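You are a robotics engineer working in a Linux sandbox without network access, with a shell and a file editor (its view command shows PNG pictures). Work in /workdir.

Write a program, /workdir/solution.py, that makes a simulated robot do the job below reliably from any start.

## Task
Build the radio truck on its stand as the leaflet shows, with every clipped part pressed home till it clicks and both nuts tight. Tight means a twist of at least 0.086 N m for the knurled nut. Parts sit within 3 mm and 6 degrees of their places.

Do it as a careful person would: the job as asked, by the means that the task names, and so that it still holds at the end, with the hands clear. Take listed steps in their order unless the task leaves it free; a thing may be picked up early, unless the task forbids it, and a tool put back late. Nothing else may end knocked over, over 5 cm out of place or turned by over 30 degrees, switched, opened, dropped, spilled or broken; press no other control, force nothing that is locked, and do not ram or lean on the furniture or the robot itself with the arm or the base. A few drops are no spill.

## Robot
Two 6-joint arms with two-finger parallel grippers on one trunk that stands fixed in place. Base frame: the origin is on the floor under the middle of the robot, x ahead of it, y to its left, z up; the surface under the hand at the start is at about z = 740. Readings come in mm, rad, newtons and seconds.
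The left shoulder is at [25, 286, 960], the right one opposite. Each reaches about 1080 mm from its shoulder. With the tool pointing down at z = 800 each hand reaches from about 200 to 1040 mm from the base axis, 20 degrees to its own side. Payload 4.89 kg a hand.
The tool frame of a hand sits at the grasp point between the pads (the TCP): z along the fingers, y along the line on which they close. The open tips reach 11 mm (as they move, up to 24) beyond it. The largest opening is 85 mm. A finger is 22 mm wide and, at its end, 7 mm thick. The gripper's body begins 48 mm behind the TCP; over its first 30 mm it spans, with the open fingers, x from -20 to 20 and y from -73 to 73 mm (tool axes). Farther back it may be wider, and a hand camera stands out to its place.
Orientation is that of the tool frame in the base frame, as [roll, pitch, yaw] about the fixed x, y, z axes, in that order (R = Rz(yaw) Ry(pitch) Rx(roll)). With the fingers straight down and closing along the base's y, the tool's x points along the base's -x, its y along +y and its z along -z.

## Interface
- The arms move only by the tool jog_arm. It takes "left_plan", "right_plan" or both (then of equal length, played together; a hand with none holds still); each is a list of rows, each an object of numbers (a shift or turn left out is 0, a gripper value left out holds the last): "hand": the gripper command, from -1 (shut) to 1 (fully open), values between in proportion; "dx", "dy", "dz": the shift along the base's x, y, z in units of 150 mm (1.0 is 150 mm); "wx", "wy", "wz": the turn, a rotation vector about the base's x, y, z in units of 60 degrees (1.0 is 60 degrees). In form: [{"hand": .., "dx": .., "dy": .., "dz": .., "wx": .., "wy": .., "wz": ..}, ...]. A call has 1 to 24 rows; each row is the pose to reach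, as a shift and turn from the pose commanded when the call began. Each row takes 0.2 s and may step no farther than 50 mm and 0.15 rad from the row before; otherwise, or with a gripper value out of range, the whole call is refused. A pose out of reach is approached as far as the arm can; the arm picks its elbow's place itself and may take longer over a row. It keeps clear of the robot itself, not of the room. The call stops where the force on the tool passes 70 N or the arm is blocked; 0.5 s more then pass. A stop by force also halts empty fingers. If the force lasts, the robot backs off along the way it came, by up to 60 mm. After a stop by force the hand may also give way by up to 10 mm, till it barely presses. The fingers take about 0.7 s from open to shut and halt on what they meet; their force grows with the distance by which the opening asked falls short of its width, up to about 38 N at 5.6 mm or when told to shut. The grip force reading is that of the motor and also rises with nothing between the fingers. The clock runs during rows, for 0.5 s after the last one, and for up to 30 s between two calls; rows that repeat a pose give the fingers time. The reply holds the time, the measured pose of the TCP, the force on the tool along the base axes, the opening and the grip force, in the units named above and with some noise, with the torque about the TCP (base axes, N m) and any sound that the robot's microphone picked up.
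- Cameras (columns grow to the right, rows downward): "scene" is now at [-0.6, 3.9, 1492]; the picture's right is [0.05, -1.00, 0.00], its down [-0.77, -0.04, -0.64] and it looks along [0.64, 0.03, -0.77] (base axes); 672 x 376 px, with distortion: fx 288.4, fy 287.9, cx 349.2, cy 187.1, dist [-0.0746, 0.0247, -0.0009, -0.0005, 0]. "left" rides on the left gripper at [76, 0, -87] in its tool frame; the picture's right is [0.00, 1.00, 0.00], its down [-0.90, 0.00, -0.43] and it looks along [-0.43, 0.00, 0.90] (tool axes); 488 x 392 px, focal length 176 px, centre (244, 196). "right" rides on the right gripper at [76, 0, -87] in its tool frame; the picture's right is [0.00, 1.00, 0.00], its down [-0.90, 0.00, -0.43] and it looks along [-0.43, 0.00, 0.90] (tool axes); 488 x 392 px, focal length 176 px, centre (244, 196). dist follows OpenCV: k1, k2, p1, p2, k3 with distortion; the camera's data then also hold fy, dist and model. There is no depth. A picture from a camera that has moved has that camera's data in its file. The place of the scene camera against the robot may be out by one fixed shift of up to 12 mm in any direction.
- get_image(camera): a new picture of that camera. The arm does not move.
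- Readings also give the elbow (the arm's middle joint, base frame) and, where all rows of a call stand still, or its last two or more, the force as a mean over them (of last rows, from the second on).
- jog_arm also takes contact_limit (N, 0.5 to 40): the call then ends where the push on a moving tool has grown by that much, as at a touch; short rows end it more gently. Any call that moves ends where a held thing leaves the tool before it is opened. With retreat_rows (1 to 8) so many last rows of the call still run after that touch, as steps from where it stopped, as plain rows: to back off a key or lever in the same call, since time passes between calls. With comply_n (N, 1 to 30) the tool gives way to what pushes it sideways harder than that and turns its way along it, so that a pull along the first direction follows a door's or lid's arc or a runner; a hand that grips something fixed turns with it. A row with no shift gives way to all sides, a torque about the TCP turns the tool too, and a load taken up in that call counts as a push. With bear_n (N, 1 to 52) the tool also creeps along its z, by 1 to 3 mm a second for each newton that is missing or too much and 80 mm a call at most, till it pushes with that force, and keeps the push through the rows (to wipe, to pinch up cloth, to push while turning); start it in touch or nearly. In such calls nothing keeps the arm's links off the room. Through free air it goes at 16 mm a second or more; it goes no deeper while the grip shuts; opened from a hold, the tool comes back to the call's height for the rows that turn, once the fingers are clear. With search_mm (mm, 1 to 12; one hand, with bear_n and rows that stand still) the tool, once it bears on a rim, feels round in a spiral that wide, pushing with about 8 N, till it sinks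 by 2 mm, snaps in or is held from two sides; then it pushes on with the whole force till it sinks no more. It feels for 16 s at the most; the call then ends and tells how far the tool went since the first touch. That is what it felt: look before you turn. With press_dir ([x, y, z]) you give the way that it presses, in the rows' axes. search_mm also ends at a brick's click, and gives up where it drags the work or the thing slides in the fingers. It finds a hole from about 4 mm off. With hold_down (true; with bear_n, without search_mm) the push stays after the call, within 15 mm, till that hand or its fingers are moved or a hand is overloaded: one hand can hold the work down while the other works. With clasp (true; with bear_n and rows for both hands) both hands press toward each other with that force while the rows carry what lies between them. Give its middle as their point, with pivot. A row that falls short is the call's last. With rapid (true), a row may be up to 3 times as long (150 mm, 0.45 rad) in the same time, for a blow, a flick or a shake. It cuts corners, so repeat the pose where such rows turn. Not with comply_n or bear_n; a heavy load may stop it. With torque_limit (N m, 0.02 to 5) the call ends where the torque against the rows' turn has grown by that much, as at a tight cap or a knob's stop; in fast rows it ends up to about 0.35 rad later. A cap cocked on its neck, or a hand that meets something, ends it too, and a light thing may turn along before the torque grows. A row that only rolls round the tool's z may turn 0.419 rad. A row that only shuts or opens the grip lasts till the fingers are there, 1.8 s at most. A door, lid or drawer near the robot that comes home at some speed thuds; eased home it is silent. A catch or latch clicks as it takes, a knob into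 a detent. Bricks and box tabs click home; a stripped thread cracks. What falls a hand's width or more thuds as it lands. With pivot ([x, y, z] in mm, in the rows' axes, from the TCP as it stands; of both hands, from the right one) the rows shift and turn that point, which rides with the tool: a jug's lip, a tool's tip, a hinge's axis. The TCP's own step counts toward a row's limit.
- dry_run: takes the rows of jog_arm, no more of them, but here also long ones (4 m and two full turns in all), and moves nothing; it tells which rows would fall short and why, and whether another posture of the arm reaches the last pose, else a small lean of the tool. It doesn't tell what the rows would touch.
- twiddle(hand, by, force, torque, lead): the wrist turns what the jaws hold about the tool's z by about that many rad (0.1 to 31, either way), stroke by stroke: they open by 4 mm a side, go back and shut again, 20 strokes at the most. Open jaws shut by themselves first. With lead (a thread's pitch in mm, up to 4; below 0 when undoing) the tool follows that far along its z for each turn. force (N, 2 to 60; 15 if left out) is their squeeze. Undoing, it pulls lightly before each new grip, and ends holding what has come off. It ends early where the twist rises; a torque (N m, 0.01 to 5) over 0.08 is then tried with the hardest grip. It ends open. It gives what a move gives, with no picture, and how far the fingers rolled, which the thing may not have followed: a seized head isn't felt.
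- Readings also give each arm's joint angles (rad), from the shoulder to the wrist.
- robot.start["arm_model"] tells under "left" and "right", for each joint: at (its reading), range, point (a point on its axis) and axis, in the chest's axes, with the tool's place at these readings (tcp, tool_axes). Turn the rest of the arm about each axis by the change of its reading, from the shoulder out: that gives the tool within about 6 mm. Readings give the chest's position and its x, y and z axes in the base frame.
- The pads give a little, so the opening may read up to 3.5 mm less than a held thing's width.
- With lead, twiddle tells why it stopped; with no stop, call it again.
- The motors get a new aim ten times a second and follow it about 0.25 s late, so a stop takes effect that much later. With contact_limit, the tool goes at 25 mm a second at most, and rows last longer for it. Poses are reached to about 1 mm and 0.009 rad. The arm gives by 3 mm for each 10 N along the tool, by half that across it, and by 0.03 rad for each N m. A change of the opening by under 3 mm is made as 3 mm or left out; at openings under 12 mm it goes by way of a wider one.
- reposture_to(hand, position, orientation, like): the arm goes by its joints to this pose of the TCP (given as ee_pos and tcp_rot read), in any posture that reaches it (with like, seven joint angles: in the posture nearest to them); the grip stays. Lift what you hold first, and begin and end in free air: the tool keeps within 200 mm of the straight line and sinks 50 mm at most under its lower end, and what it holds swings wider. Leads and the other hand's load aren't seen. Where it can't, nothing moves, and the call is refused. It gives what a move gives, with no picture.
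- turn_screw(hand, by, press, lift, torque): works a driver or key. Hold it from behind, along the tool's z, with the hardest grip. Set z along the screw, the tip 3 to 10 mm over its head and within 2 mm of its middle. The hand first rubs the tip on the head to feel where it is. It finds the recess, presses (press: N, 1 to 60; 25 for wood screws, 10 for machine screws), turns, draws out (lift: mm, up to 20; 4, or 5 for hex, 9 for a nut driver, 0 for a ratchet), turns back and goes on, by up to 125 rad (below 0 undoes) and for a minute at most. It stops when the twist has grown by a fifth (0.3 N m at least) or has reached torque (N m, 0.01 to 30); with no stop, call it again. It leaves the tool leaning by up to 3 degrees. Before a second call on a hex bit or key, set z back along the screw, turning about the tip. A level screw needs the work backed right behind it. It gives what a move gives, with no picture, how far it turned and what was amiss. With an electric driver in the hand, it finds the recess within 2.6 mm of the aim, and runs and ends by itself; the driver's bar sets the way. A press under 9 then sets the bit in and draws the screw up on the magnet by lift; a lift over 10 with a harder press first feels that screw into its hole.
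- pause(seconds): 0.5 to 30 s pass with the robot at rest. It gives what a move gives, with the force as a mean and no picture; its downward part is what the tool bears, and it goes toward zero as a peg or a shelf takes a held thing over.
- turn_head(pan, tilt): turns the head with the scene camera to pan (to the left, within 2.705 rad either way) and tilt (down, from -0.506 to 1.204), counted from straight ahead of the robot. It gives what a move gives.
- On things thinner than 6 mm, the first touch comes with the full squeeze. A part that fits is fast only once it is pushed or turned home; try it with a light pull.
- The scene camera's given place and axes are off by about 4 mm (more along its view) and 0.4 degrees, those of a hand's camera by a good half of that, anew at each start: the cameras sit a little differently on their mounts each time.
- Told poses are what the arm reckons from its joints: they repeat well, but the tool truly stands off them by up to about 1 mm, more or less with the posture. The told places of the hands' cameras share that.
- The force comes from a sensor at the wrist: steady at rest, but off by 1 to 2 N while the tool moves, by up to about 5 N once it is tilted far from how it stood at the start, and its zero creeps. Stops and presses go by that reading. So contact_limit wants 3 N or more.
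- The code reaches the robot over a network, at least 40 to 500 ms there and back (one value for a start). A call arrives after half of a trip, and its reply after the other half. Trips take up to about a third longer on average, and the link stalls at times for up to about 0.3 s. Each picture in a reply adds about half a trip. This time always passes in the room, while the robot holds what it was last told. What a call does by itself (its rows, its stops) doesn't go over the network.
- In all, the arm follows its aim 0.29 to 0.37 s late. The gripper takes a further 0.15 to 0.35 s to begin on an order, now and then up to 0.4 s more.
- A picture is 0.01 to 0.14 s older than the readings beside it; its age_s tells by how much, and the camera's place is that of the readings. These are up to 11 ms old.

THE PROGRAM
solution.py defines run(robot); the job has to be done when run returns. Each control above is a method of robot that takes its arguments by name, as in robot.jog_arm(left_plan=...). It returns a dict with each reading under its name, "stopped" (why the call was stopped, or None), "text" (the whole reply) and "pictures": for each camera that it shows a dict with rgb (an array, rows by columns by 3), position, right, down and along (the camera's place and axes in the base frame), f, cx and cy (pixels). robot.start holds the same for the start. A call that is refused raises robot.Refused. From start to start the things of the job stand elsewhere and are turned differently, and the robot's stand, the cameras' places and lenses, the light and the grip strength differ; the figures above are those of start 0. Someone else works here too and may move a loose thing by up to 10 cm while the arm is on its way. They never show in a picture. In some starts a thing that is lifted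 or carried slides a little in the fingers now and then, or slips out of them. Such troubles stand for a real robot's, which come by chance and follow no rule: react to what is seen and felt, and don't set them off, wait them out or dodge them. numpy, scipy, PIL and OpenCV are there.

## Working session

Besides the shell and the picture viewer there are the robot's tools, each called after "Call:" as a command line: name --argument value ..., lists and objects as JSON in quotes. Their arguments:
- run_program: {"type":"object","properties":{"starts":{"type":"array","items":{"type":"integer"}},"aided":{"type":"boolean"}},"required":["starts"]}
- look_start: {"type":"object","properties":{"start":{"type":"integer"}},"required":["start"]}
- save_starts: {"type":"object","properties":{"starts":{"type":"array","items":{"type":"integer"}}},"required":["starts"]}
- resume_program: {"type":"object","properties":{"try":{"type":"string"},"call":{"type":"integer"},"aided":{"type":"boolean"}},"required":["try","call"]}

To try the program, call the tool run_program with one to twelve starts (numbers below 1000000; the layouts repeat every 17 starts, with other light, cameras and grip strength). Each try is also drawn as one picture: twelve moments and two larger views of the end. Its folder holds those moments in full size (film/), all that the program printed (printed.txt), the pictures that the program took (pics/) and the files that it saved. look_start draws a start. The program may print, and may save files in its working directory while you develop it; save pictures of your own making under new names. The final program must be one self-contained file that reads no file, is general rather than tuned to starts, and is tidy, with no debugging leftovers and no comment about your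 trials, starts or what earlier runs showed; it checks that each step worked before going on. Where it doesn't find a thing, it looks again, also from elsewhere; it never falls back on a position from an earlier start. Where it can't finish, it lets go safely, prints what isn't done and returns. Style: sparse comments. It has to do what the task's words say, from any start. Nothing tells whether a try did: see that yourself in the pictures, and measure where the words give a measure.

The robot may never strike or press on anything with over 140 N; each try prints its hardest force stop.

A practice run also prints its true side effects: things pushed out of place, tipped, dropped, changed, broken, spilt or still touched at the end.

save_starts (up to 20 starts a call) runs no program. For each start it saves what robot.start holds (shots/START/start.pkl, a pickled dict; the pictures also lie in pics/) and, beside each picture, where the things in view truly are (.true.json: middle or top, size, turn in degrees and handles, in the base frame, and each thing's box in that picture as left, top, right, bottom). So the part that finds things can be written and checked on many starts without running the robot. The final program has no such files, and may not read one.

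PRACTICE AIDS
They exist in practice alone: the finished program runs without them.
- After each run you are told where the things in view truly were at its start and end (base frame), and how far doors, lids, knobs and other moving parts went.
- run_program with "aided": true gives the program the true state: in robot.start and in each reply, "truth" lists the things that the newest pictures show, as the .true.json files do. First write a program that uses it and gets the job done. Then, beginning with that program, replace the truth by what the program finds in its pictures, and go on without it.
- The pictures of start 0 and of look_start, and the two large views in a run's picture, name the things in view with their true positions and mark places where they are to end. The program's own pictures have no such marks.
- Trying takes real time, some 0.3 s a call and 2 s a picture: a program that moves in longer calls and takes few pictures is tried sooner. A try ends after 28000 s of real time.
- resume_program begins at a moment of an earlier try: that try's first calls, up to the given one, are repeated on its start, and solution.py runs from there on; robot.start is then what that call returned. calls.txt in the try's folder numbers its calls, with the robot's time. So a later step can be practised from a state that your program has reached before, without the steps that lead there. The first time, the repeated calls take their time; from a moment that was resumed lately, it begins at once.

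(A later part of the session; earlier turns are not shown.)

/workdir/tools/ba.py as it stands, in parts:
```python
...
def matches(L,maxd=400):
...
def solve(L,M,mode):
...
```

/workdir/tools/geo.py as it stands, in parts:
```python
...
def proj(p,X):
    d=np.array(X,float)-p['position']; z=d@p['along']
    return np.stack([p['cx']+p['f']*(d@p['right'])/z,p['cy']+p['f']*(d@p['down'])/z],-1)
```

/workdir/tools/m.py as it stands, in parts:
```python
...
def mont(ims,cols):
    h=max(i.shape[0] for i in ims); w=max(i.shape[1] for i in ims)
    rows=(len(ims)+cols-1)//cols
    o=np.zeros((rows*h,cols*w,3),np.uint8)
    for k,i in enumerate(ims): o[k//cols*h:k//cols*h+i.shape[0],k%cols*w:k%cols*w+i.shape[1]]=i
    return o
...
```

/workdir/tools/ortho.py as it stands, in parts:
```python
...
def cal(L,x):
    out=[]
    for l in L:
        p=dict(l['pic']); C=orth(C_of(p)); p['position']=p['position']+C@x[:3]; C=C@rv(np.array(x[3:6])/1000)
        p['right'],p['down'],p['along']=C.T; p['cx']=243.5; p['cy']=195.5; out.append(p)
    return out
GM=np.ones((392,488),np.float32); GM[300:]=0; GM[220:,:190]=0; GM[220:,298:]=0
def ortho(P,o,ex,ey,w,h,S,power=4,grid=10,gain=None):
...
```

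```bash
cd /workdir; grep -n -i "stop\|block" runs/007_start0/calls.txt | head; python3 - <<'E'
import sys; sys.path.insert(0,'/workdir/tools')
from ortho import *
L=pickle.load(open('runs/007_start0/log.pkl','rb'))
for i,l in enumerate(L):
    t={q['name']:q['centre'] for q in l['truth'] if q['name'] in('spoiler',) or q['name']=='knurled nut' and q['centre'][0]<500}
    print(i,l['tag'],l['pose'][0],l['pose'][1][:,2].round(2),t, {q['name'] for q in l['truth']}-{'geared axle','plain axle','battery pack','battery strap','truck body','truck motor','axle keeper','steering servo','receiver','knurled nut','bumper','post stopper','spoiler'})
for l in L:
    for q in l['truth']:
        if q['name'] not in {'geared axle','plain axle','battery pack','battery strap','truck body','truck motor','axle keeper','steering servo','receiver','knurled nut','bumper','post stopper','spoiler'}: S=globals().setdefault('S',{}); S[q['name']]=q
print(S)
E
```

```text
0 gear [652.5 259.2 865.7] [-0.49 -0.13 -0.86] {'knurled nut': [406.0, -38.0, 746.0]} set()
1 gear [647.8 265.2 866.2] [-0.25 -0.43 -0.86] {'knurled nut': [406.0, -38.0, 746.0]} set()
2 gear [640.3 266.5 866.2] [ 0.13 -0.49 -0.86] {'knurled nut': [406.0, -38.0, 746.0]} set()
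3 gear [648.  254.4 865. ] [ 0.3  -0.17 -0.94] {'knurled nut': [406.0, -38.0, 746.0]} set()
4 gear [648.2 258.7 865.2] [ 0.33  0.09 -0.94] {'knurled nut': [406.0, -38.0, 746.0]} set()
5 gear [637.8 248.6 865.9] [ 0.25  0.43 -0.87] {'knurled nut': [406.0, -38.0, 746.0]} set()
6 gear [645.8 247.8 865.9] [-0.13  0.49 -0.86] {'knurled nut': [406.0, -38.0, 746.0]} set()
7 gear [652.  251.7 865.8] [-0.43  0.25 -0.87] {'knurled nut': [406.0, -38.0, 746.0]} set()
8 gear [643.3 333.4 863.9] [ 0.    0.17 -0.98] {'knurled nut': [406.0, -38.0, 746.0]} set()
9 gear [719.4 257.1 863.6] [ 0.18  0.   -0.98] {'knurled nut': [406.0, -38.0, 746.0]} set()
10 gear [643.  180.1 864.1] [ 0.   -0.17 -0.99] {'knurled nut': [406.0, -38.0, 746.0]} set()
11 strap [755.9 392.7 838.1] [-0.48 -0.13 -0.87] {'knurled nut': [406.0, -38.0, 746.0]} set()
12 strap [753.5 389.4 838.8] [-0.25 -0.43 -0.87] {'knurled nut': [406.0, -38.0, 746.0]} set()
13 strap [753.2 386.7 838.7] [-0.24 -0.44 -0.87] {'knurled nut': [406.0, -38.0, 746.0]} set()
14 strap [754.4 388.3 838.2] [-0.48 -0.12 -0.87] {'knurled nut': [406.0, -38.0, 746.0]} set()
15 strap [754.4 388.2 838.1] [-0.48 -0.12 -0.87] {'knurled nut': [406.0, -38.0, 746.0]} set()
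16 strap [755.6 386.2 837.9] [-0.49 -0.11 -0.87] {'knurled nut': [406.0, -38.0, 746.0]} set()
17 motor [754.8 385.7 843.6] [-0.5  -0.08 -0.86] {'knurled nut': [406.0, -38.0, 746.0]} set()
18 motor [750.9 392.  843.8] [-0.31 -0.41 -0.86] {'knurled nut': [406.0, -38.0, 746.0]} set()
19 motor [748.4 385.9 843.8] [-0.25 -0.44 -0.86] {'knurled nut': [406.0, -38.0, 746.0]} set()
20 motor [740.1 385.7 843.2] [-0.23 -0.45 -0.86] {'knurled nut': [406.0, -38.0, 746.0]} set()
21 motor [727.5 384.9 843.4] [-0.19 -0.46 -0.87] {'knurled nut': [406.0, -38.0, 746.0]} set()
22 motor [713.4 382.2 843.4] [-0.11 -0.48 -0.87] {'knurled nut': [406.0, -38.0, 746.0]} set()
23 motor [603.8 370.  842.5] [-0.55 -0.04 -0.84] {'knurled nut': [406.0, -38.0, 746.0]} set()
24 motor [610.2 374.7 842.8] [-0.37 -0.41 -0.84] {'knurled nut': [406.0, -38.0, 746.0]} set()
25 motor [605.  408.2 841.9] [-0.46 -0.36 -0.81] {'knurled nut': [406.0, -38.0, 746.0]} set()
26 motor [608.  409.3 841.2] [-0.47 -0.34 -0.81] {'knurled nut': [406.0, -38.0, 746.0]} set()
27 motor [607.2 407.1 841.1] [-0.48 -0.34 -0.81] {'knurled nut': [406.0, -38.0, 746.0]} set()
28 servo [449.5 320.2 807.4] [ 0.3  -0.17 -0.94] {'knurled nut': [406.0, -38.0, 746.0]} set()
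29 servo [451.8 339.7 807.5] [ 0.33  0.09 -0.94] {'knurled nut': [406.0, -38.0, 746.0]} set()
30 servo [436.5 349.1 808.5] [ 0.25  0.43 -0.87] {'knurled nut': [406.0, -38.0, 746.0]} set()
31 servo [422.  351.8 808.3] [-0.13  0.48 -0.87] {'knurled nut': [406.0, -38.0, 746.0]} set()
32 servo [410.8 342.7 807.8] [-0.43  0.25 -0.87] {'knurled nut': [406.0, -38.0, 746.0]} set()
33 servo [426.7 412.3 806. ] [ 0.    0.18 -0.98] {'knurled nut': [406.0, -38.0, 746.0]} set()
34 servo [506.2 332.9 806.1] [ 0.17 -0.   -0.99] {'knurled nut': [406.0, -38.0, 746.0]} set()
35 keeper [531.9 103.6 861.1] [-0.56 -0.15 -0.82] {'knurled nut': [406.0, -38.0, 746.0]} set()
36 keeper [515.5 124.4 861.6] [-0.29 -0.5  -0.82] {'knurled nut': [406.0, -38.0, 746.0]} set()
37 keeper [490.4 128.2 861.8] [ 0.15 -0.55 -0.82] {'knurled nut': [406.0, -38.0, 746.0]} set()
38 keeper [495.5  96.5 860.9] [ 0.3  -0.17 -0.94] {'knurled nut': [406.0, -38.0, 746.0]} set()
39 keeper [495.5  93.9 860. ] [ 0.33  0.09 -0.94] {'knurled nut': [406.0, -38.0, 746.0]} set()
40 keeper [481.6  65.7 861.4] [ 0.29  0.5  -0.82] {'knurled nut': [406.0, -38.0, 746.0]} set()
41 keeper [507.3  62.1 860.8] [-0.15  0.56 -0.82] {'knurled nut': [406.0, -38.0, 746.0]} set()
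42 keeper [528.5  77.7 861. ] [-0.5   0.28 -0.82] {'knurled nut': [406.0, -38.0, 746.0]} set()
43 keeper [498.7 170.3 859. ] [-0.    0.18 -0.98] {'knurled nut': [406.0, -38.0, 746.0]} set()
44 keeper [574.5  95.3 858.9] [ 0.17  0.   -0.98] {'knurled nut': [406.0, -38.0, 746.0]} set()
45 keeper [499.2  18.9 858.7] [-0.   -0.17 -0.98] {'knurled nut': [406.0, -38.0, 746.0]} set()
46 receiver [433.9  56.4 801.3] [ 0.13 -0.48 -0.87] {'knurled nut': [406.0, -38.0, 746.0]} set()
47 receiver [451.2  62.  800.2] [ 0.3  -0.17 -0.94] {'knurled nut': [406.0, -38.0, 746.0]} set()
48 receiver [454.1  81.6 800.3] [ 0.33  0.09 -0.94] {'knurled nut': [406.0, -38.0, 746.0]} set()
49 receiver [438.1  91.8 801.4] [ 0.25  0.43 -0.87] {'knurled nut': [406.0, -38.0, 746.0]} set()
50 receiver [423.9  93.4 801.3] [-0.13  0.48 -0.87] {'knurled nut': [406.0, -38.0, 746.0]} set()
51 receiver [428.8 154.1 799.4] [ 0.    0.18 -0.98] {'knurled nut': [406.0, -38.0, 746.0]} set()
52 receiver [508.3  75.1 799. ] [ 0.18  0.   -0.98] {'knurled nut': [406.0, -38.0, 746.0]} set()
53 nut [413.  -64.6 791.2] [ 0.13 -0.48 -0.87] {'knurled nut': [353.0, -26.0, 746.0]} set()
54 nut [436.5 -29.9 790. ] [ 0.33  0.09 -0.94] {'knurled nut': [353.0, -26.0, 746.0]} set()
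55 nut [399.  -11.7 791.2] [-0.13  0.48 -0.87] {'knurled nut': [353.0, -26.0, 746.0]} set()
56 nut [486.1 -38.3 788.9] [ 0.18 -0.   -0.98] {'knurled nut': [353.0, -26.0, 746.0]} set()
57 body [ 809.  -291.4  905.6] [-0.37 -0.21 -0.91] {'knurled nut': [353.0, -26.0, 746.0], 'spoiler': [567.0, -285.0, 771.0]} set()
58 body [ 798.4 -280.3  905.8] [-0.21 -0.37 -0.91] {'knurled nut': [353.0, -26.0, 746.0], 'spoiler': [567.0, -285.0, 771.0]} set()
59 body [ 774.7 -277.8  905.8] [ 0.11 -0.41 -0.9 ] {'knurled nut': [353.0, -26.0, 746.0], 'spoiler': [567.0, -285.0, 771.0]} set()
60 body [ 767.2 -297.5  905.6] [ 0.3  -0.17 -0.94] {'knurled nut': [353.0, -26.0, 746.0], 'spoiler': [567.0, -285.0, 771.0]} {'lamp bar'}
61 body [ 765.7 -312.1  905. ] [ 0.33  0.09 -0.94] {'knurled nut': [353.0, -26.0, 746.0], 'spoiler': [567.0, -285.0, 771.0]} set()
62 body [ 767.4 -333.2  905.4] [ 0.21  0.37 -0.91] {'knurled nut': [353.0, -26.0, 746.0]} set()
63 body [ 790.5 -336.5  905.4] [-0.11  0.41 -0.91] {'knurled nut': [353.0, -26.0, 746.0]} set()
64 body [ 809.  -321.8  905.7] [-0.37  0.21 -0.91] {'knurled nut': [353.0, -26.0, 746.0], 'spoiler': [567.0, -285.0, 771.0]} set()
65 body [ 783.2 -233.   904.2] [ 0.    0.17 -0.98] {'knurled nut': [353.0, -26.0, 746.0], 'spoiler': [567.0, -285.0, 771.0]} set()
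66 body [ 856.6 -307.   904.3] [ 0.17  0.01 -0.99] {'knurled nut': [353.0, -26.0, 746.0], 'spoiler': [567.0, -285.0, 771.0]} {'lamp bar'}
67 body [ 783.  -380.5  903.8] [ 0.   -0.17 -0.99] {'knurled nut': [353.0, -26.0, 746.0], 'spoiler': [567.0, -285.0, 771.0]} {'lamp bar'}
68 spoiler [ 619.5 -225.6  906. ] [-0.43 -0.25 -0.87] {'knurled nut': [353.0, -26.0, 746.0], 'spoiler': [567.0, -285.0, 771.0]} set()
69 spoiler [ 594.3 -199.9  906.3] [-0.25 -0.43 -0.87] {'knurled nut': [353.0, -26.0, 746.0], 'spoiler': [567.0, -285.0, 771.0]} set()
70 spoiler [ 541.6 -193.8  906.3] [ 0.13 -0.48 -0.87] {'knurled nut': [353.0, -26.0, 746.0], 'spoiler': [567.0, -285.0, 771.0]} set()
71 spoiler [ 528.9 -241.8  905.2] [ 0.3  -0.17 -0.94] {'knurled nut': [353.0, -26.0, 746.0], 'spoiler': [567.0, -285.0, 771.0]} set()
72 spoiler [ 525.3 -269.1  905.7] [ 0.33  0.09 -0.94] {'knurled nut': [353.0, -26.0, 746.0], 'spoiler': [567.0, -285.0, 771.0]} set()
73 spoiler [ 525.6 -319.3  906.4] [ 0.25  0.43 -0.87] {'knurled nut': [353.0, -26.0, 746.0], 'spoiler': [567.0, -285.0, 771.0]} set()
74 spoiler [ 577.2 -326.1  906.2] [-0.13  0.49 -0.87] {'knurled nut': [353.0, -26.0, 746.0]} set()
75 spoiler [ 619.8 -294.6  905.9] [-0.44  0.25 -0.86] {'knurled nut': [353.0, -26.0, 746.0]} set()
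76 spoiler [ 559.8 -188.4  904.2] [-0.    0.18 -0.98] {'knurled nut': [353.0, -26.0, 746.0]} set()
77 spoiler [ 630.6 -260.3  904.3] [ 0.18 -0.   -0.98] {'knurled nut': [353.0, -26.0, 746.0]} set()
78 spoiler [ 559.5 -331.7  903.9] [ 0.   -0.17 -0.99] {'knurled nut': [353.0, -26.0, 746.0], 'spoiler': [567.0, -285.0, 771.0]} set()
79 fing [349.3 -99.6 900.5] [-0.  0. -1.] {'knurled nut': [353.0, -26.0, 746.0], 'spoiler': [567.0, -285.0, 771.0]} set()
80 fing [349.3 -99.6 900.5] [-0.  0. -1.] {'knurled nut': [353.0, -26.0, 746.0], 'spoiler': [567.0, -285.0, 771.0]} {'lamp bar'}
81 fing [349.3 -99.6 900.5] [-0.  0. -1.] {'knurled nut': [353.0, -26.0, 746.0], 'spoiler': [567.0, -285.0, 771.0]} {'lamp bar'}
82 fing [349.3 -99.6 900.5] [-0.  0. -1.] {'knurled nut': [353.0, -26.0, 746.0], 'spoiler': [567.0, -285.0, 771.0]} {'lamp bar'}
83 fing [349.3 -99.6 900.5] [-0.  0. -1.] {'knurled nut': [353.0, -26.0, 746.0], 'spoiler': [567.0, -285.0, 771.0]} {'lamp bar'}
84 fing [349.3 -99.6 900.5] [-0.  0. -1.] {'knurled nut': [353.0, -26.0, 746.0], 'spoiler': [567.0, -285.0, 771.0]} {'lamp bar'}
85 other [ 449.4   28.9 1081.4] [ 0.   -0.9  -0.43] {'knurled nut': [353.0, -26.0, 746.0], 'spoiler': [567.0, -285.0, 771.0]} set()
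86 other [ 449.4   28.9 1081.4] [ 0.   -0.9  -0.43] {'knurled nut': [353.0, -26.0, 746.0], 'spoiler': [567.0, -285.0, 771.0]} set()
87 other [ 449.4   28.9 1081.4] [ 0.   -0.9  -0.43] {'knurled nut': [353.0, -26.0, 746.0], 'spoiler': [567.0, -285.0, 771.0]} set()
88 other [ 449.4   28.9 1081.3] [ 0.   -0.9  -0.43] {'knurled nut': [353.0, -26.0, 746.0], 'spoiler': [567.0, -285.0, 771.0]} set()
{'lamp bar': {'name': 'lamp bar', 'centre': [579.0, -430.0, 746.0], 'size': [12.0, 50.0, 12.0], 'yaw': 144.0, 'tilt': 90, 'foot_top_z': [740.0, 752.0]}}
```

View /workdir/runs/007_start0/film.png

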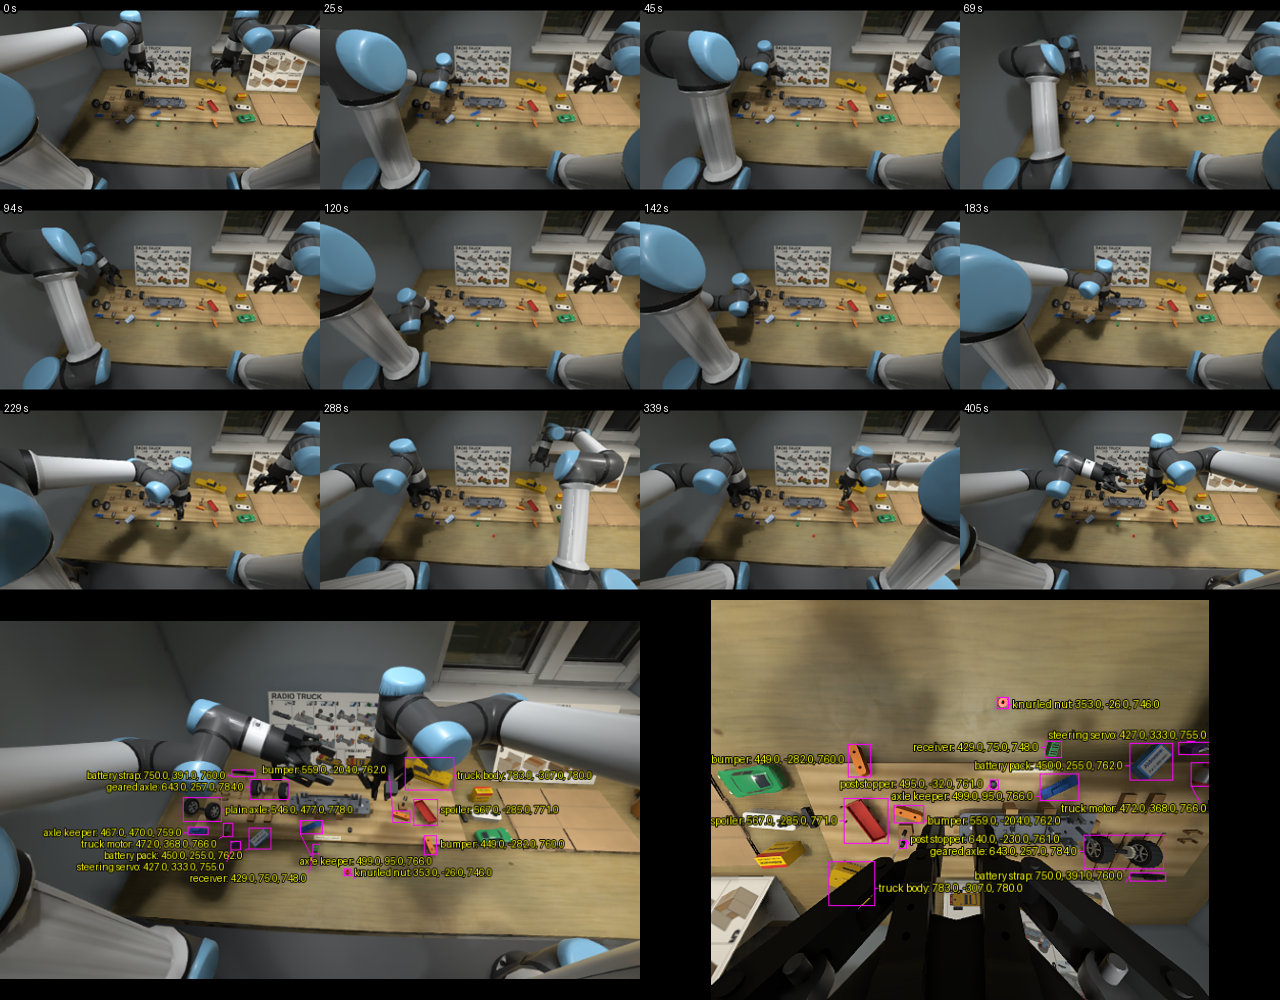

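```bash
cd /workdir; cat >> tools/ortho.py <<'E'
def vcam(p,T,size,px,up=(0,0,1),gain=None):
    d=np.array(T,float)-p['position']; r=np.linalg.norm(d); d/=r
    ex=np.cross(d,up); ex/=np.linalg.norm(ex); ey=np.cross(d,ex)
    q=dict(position=p['position'],right=ex,down=ey,along=d,f=px*r/size,cx=px/2,cy=px/2)
    u,v=np.meshgrid(np.arange(px),np.arange(px))
    X=p['position']+d*r+(ex*(u[...,None]-px/2)+ey*(v[...,None]-px/2))*size/px
    m=proj(p,X).astype(np.float32)
    im=cv2.remap(p['rgb'][...,::-1],m[...,0],m[...,1],cv2.INTER_CUBIC)
    im=np.clip(255*(im/255*(gain or 240/max(30,np.percentile(im,99))))**.75,0,255).astype(np.uint8)
    return im,q
def best(P,T,n,size=0):
    s=[]
    for i,p in enumerate(P):
        d=np.array(T,float)-p['position']; z=d@p['along']
        if z<20: continue
        u,v=proj(p,T); mg=size/2*175/z
        if mg<u<488-mg and mg<v<392 and GM[int(v),int(u)]>0: s.append((np.linalg.norm(d),i))
    return [i for _,i in sorted(s)[:n]]
E
python3 - <<'E'
import sys; sys.path.insert(0,'/workdir/tools')
from ortho import *
L=pickle.load(open('runs/007_start0/log.pkl','rb'))
LL=[l for l in L if l['hand']=='left' and l['tag']!='other']; LR=[l for l in L if l['hand']=='right' and l['tag']!='fing']
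solve(LR,matches(LR),'cam')
P=cal(LL,[0.08,-0.18,3.06,1.78,0.36,-5.46])
ims=[]
for T,s in (([643,257,784],150),([499,95,766],85),([472,368,766],60),([427,333,755],48),([429,75,748],44)):
    ims+=[vcam(P[i],T,s,380)[0] for i in best(P,T,5,s*.5)]
cv2.imwrite('v/a.png',mont(ims,5))
E
```

```text
cam [ 1.22  1.34 -6.95 -3.87  4.66 -1.06  1.94  0.1   1.39 -0.21] 0.6389240469791924 682
cam [ 0.78  0.93 -3.4   5.73  3.67 -1.24] 0.6921783843995131 682
```

View /workdir/v/a.png

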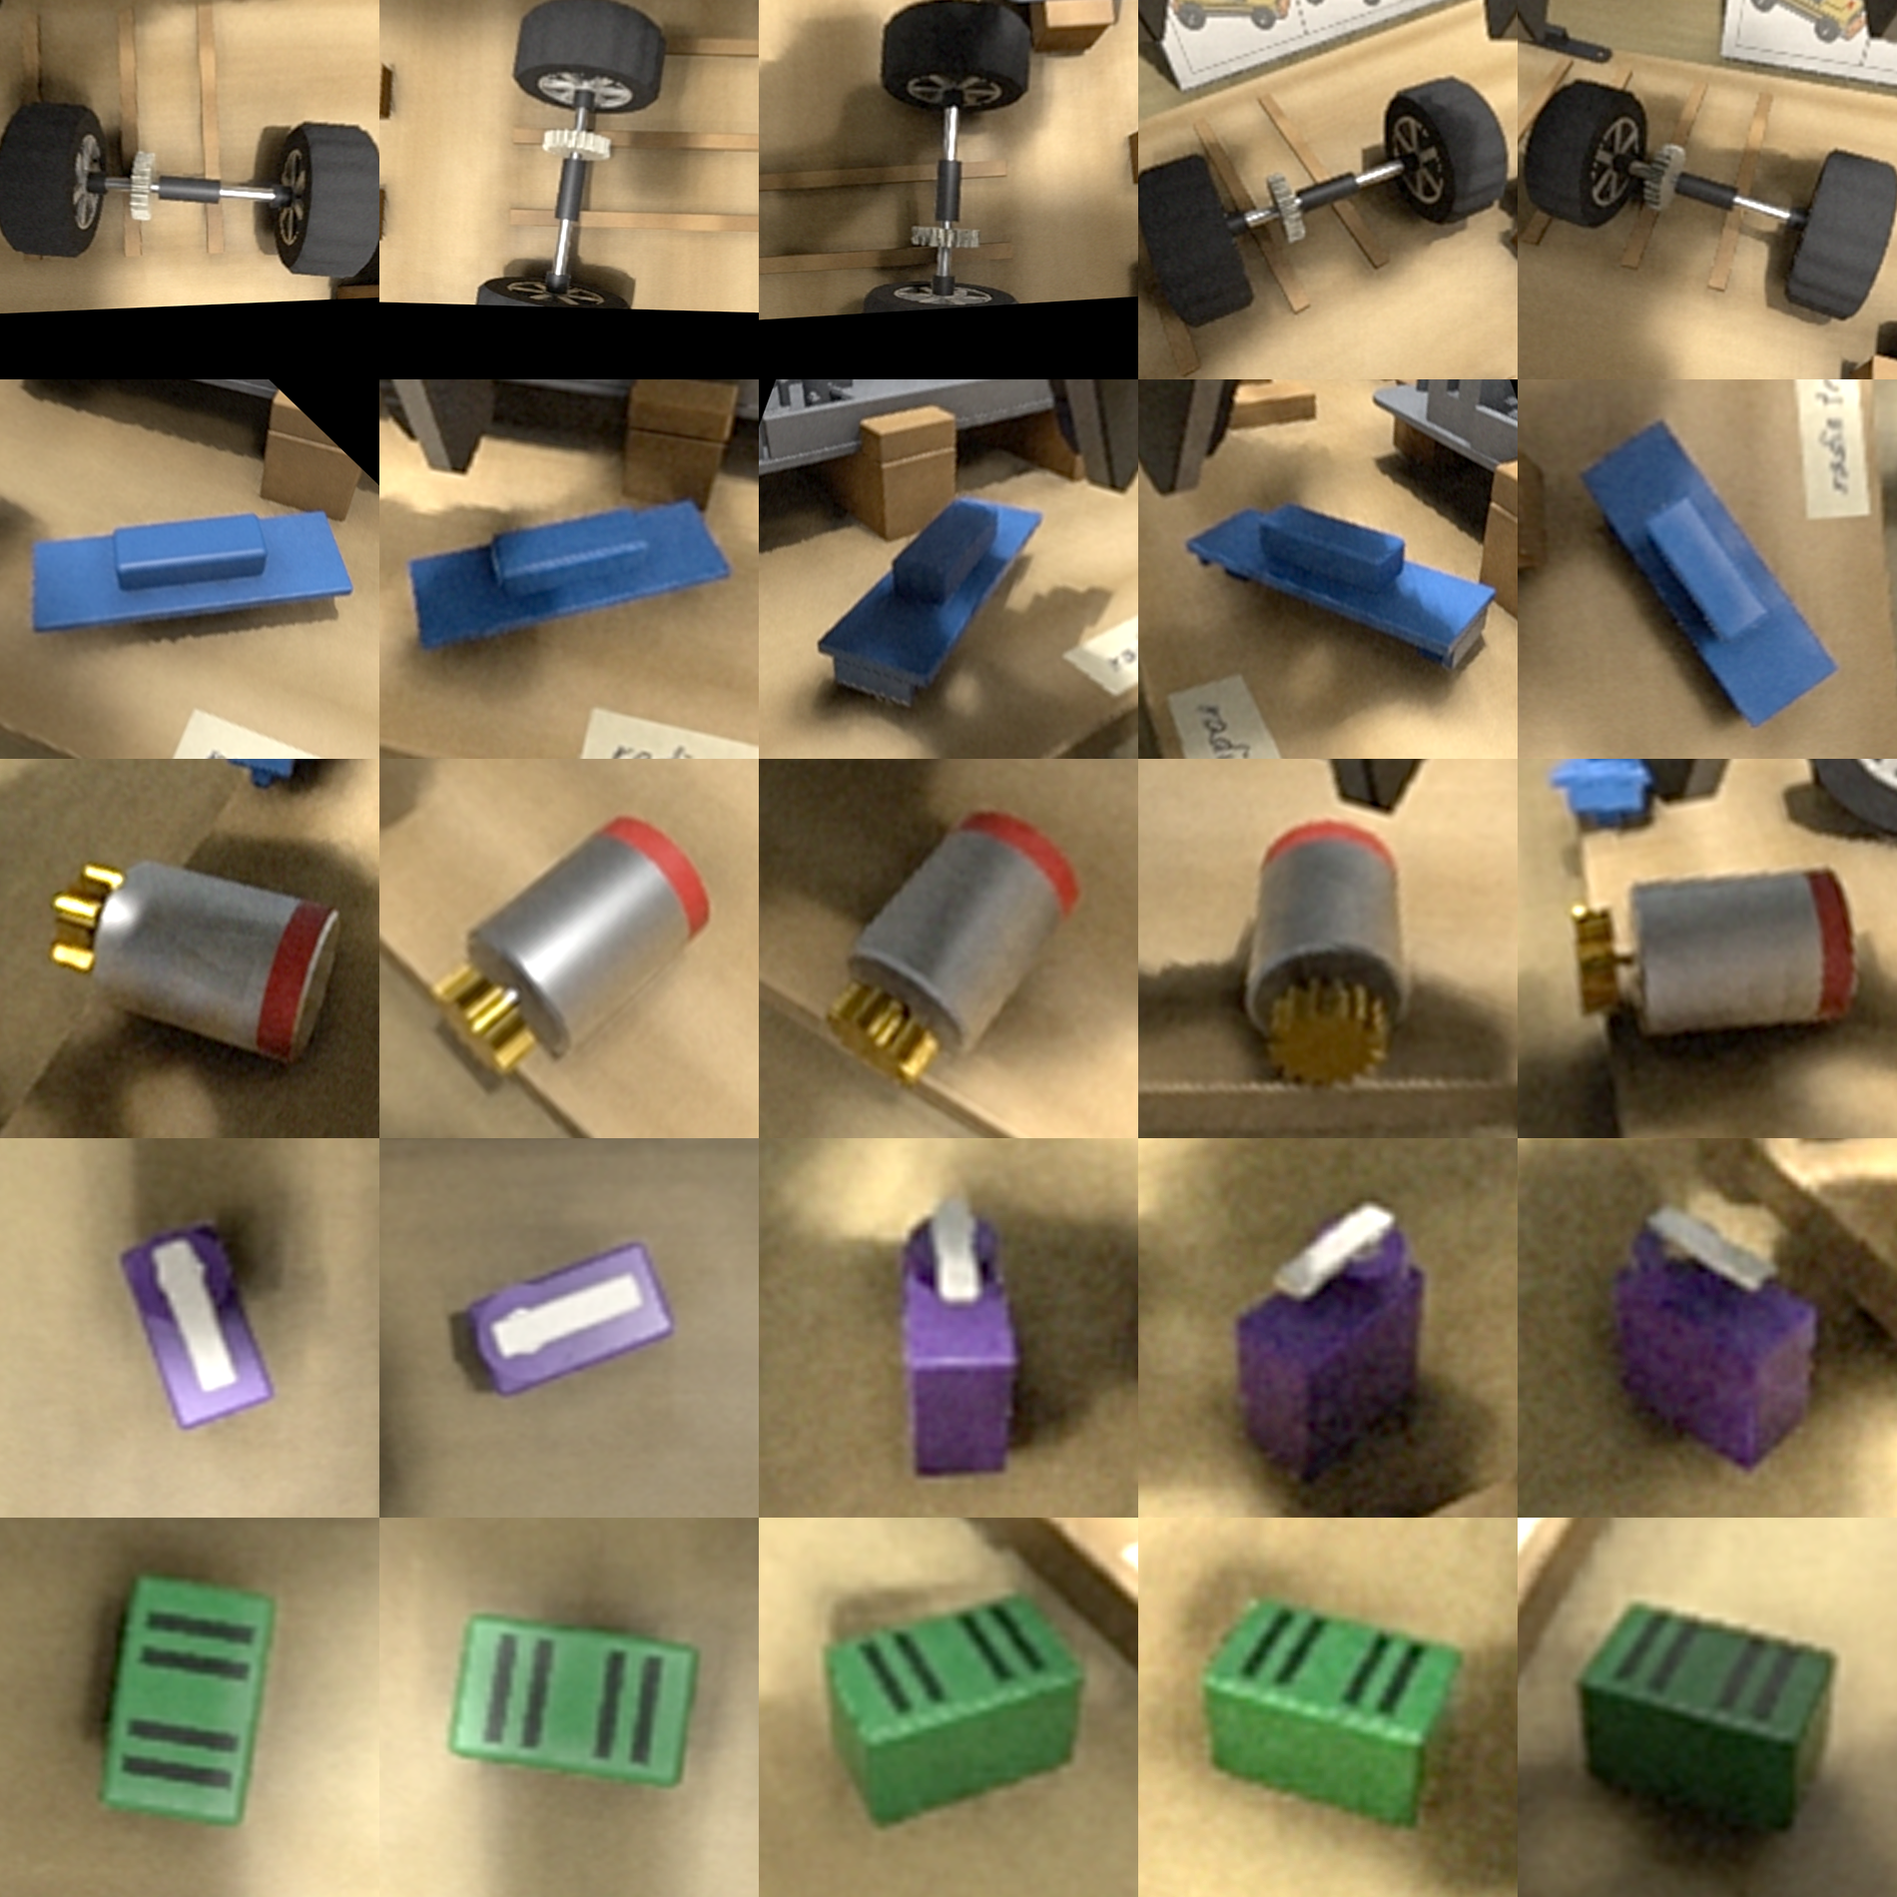

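```bash
cd /workdir; python3 - <<'E'
import sys; sys.path.insert(0,'/workdir/tools')
from ortho import *
L=pickle.load(open('runs/007_start0/log.pkl','rb'))
LL=[l for l in L if l['hand']=='left' and l['tag']!='other']; LR=[l for l in L if l['hand']=='right' and l['tag']!='fing']
P=cal(LL,[0.08,-0.18,3.06,1.78,0.36,-5.46]); Q=cal(LR,[0.78,0.93,-3.4,5.73,3.67,-1.24])
ims=[]
for PP,T,s in ((P,[750,391,760],110),(Q,[783,-307,780],260),(Q,[567,-285,771],110),(Q,[595,-225,810],150)):
    ims+=[vcam(PP[i],T,s,380)[0] for i in best(PP,T,10,s*.3)[::2]]
for PP,T,s in ((Q,[579,-430,746],65),(Q,[559,-204,762],70),(P,[353,-26,746],30),(P,[495,-32,761],30)):
    ims+=[vcam(PP[i],T,s,380)[0] for i in best(PP,T,2 if s==65 else 1,s*.3)]
cv2.imwrite('v/a.png',mont(ims,5))
cv2.imwrite('v/b.png',mont([np.clip(255*(l['pic']['rgb'][...,::-1]/255)**.6,0,255).astype(np.uint8) for l in L[79:]],4))
E
```

```text
(no output)
```

View /workdir/v/a.png

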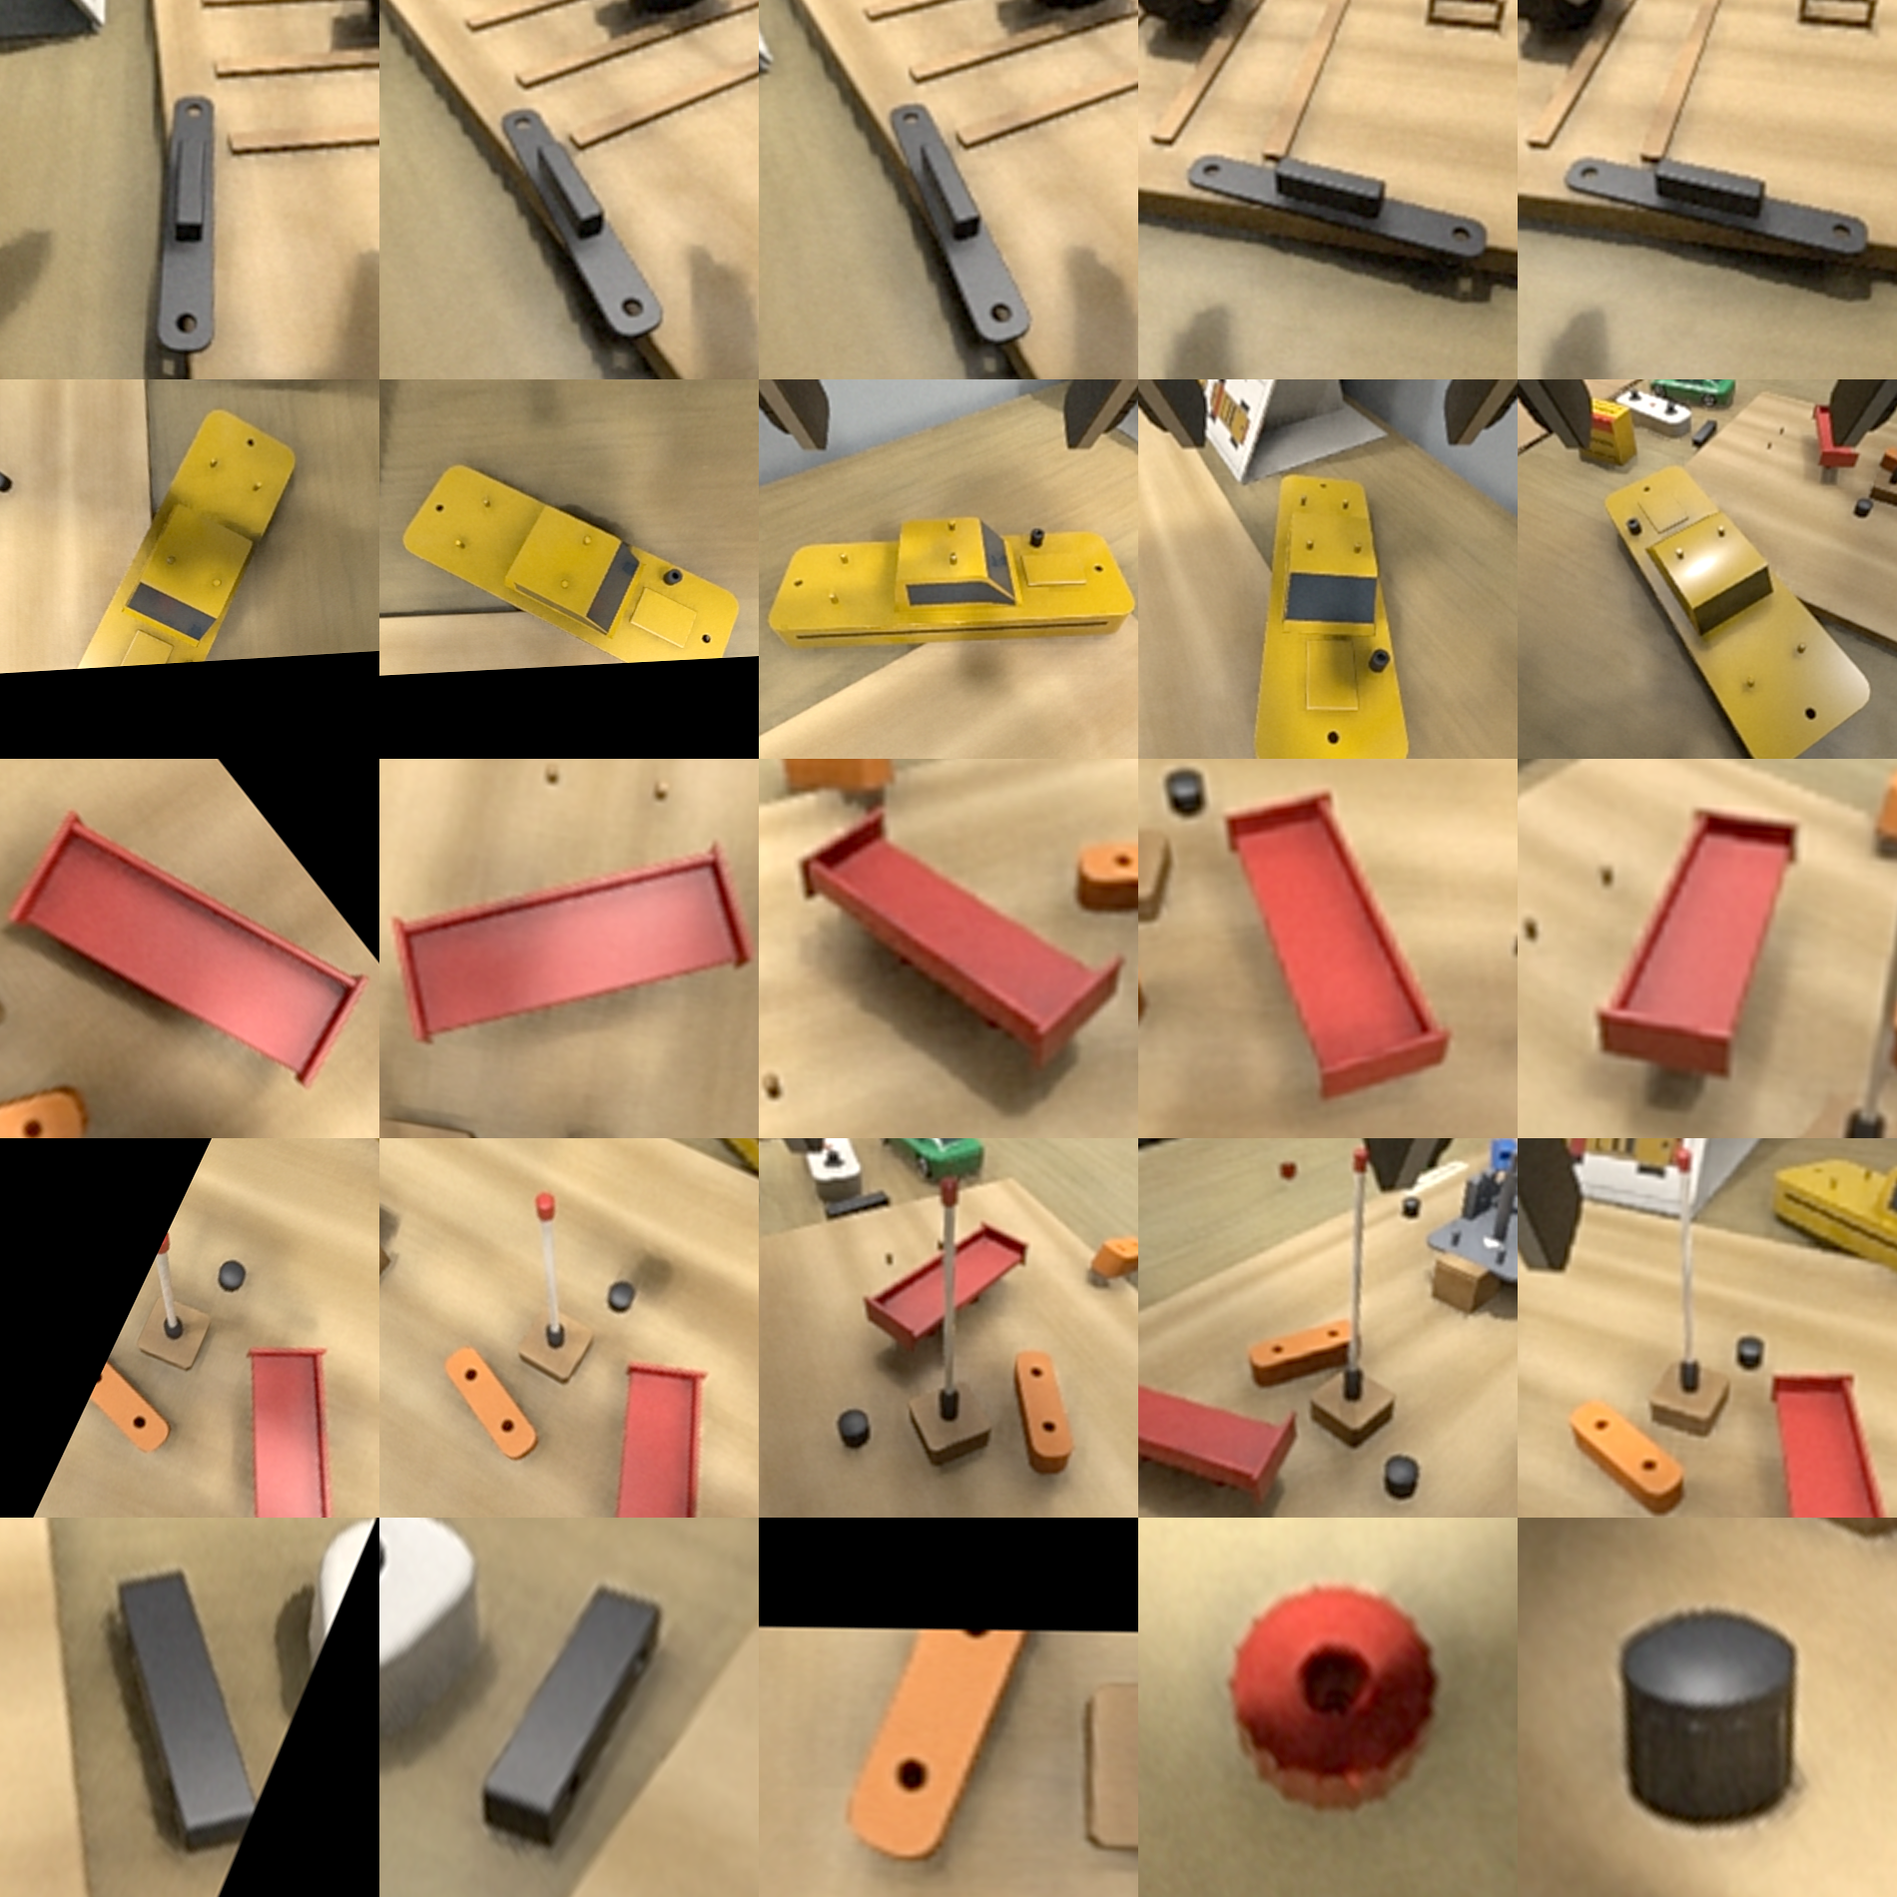

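View /workdir/v/b.png

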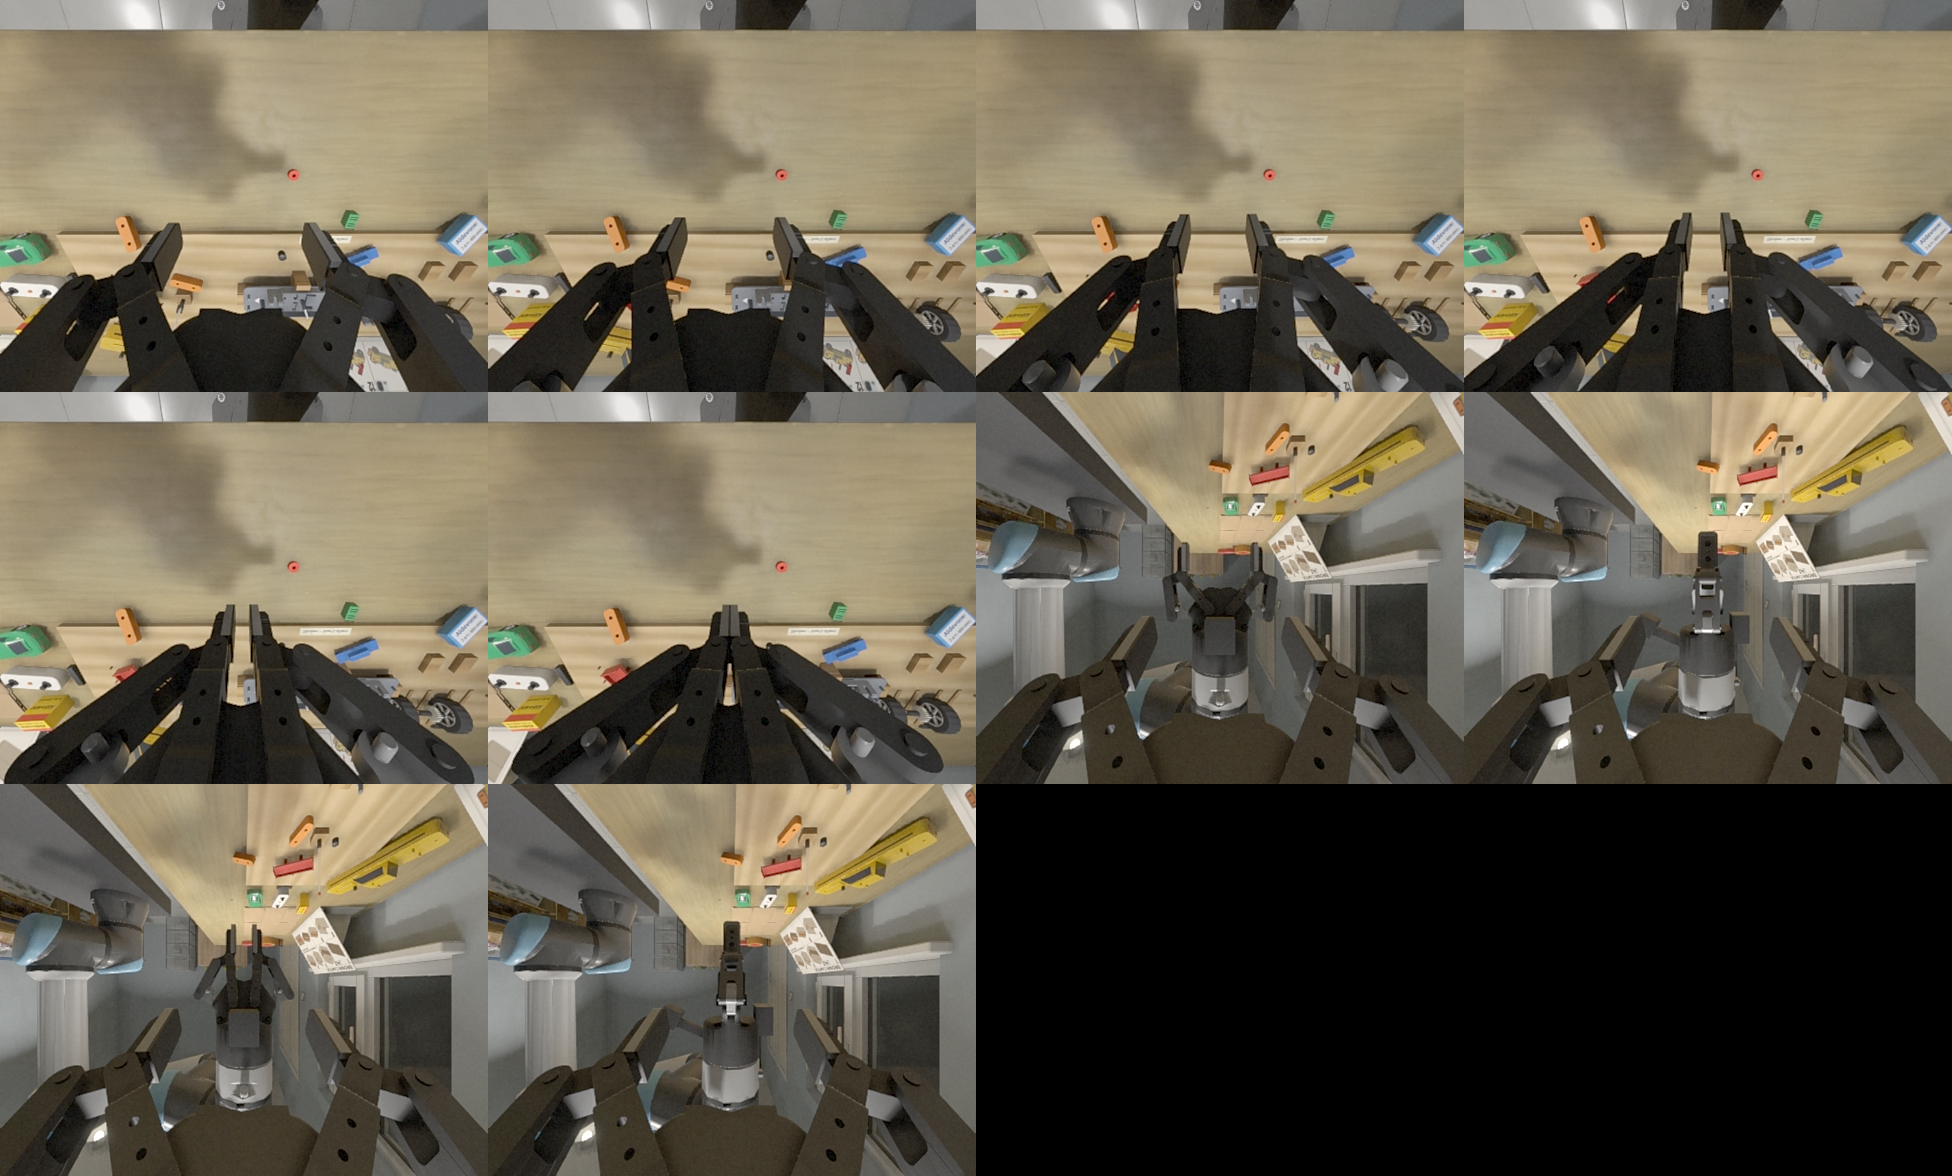

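```bash
cd /workdir; python3 - <<'E'
import sys; sys.path.insert(0,'/workdir/tools')
from ortho import *
import ortho as O
L=pickle.load(open('runs/007_start0/log.pkl','rb'))
P=cal(L[85:89],[0.08,-0.18,3.06,1.78,0.36,-5.46])
ims=[]
for p,l in zip(P,L[85:89]):
    t=l['other'][0][0]; print(t,l['other'][1])
    ims.append(ortho([p],t+[0,0,60],[-1,0,0],[0,0,1],220,200,4.2,gain=2.5))
cv2.imwrite('v/b.png',mont(ims,2))
L5=pickle.load(open('runs/005_start0/log.pkl','rb'))
LL=[l for l in L if l['hand']=='left' and l['tag']!='other']+L5; LR=[l for l in L if l['hand']=='right' and l['tag']!='fing']
P=cal(LL,[0.08,-0.18,3.06,1.78,0.36,-5.46]); Q=cal(LR,[0.78,0.93,-3.4,5.73,3.67,-1.24])
cv2.imwrite('v/a.png',ortho(P+Q,[583.3,40.4,755],[0,-1,0],[1,0,0],1300,560,1.5,power=8,grid=50))
E
```

```text
[ 449.4  -99.6 1000.4] 85.3
[ 449.2  -99.7 1000.4] 85.3
[ 449.4  -99.5 1000.7] 20.9
[ 449.1  -99.6 1000. ] 20.9
```

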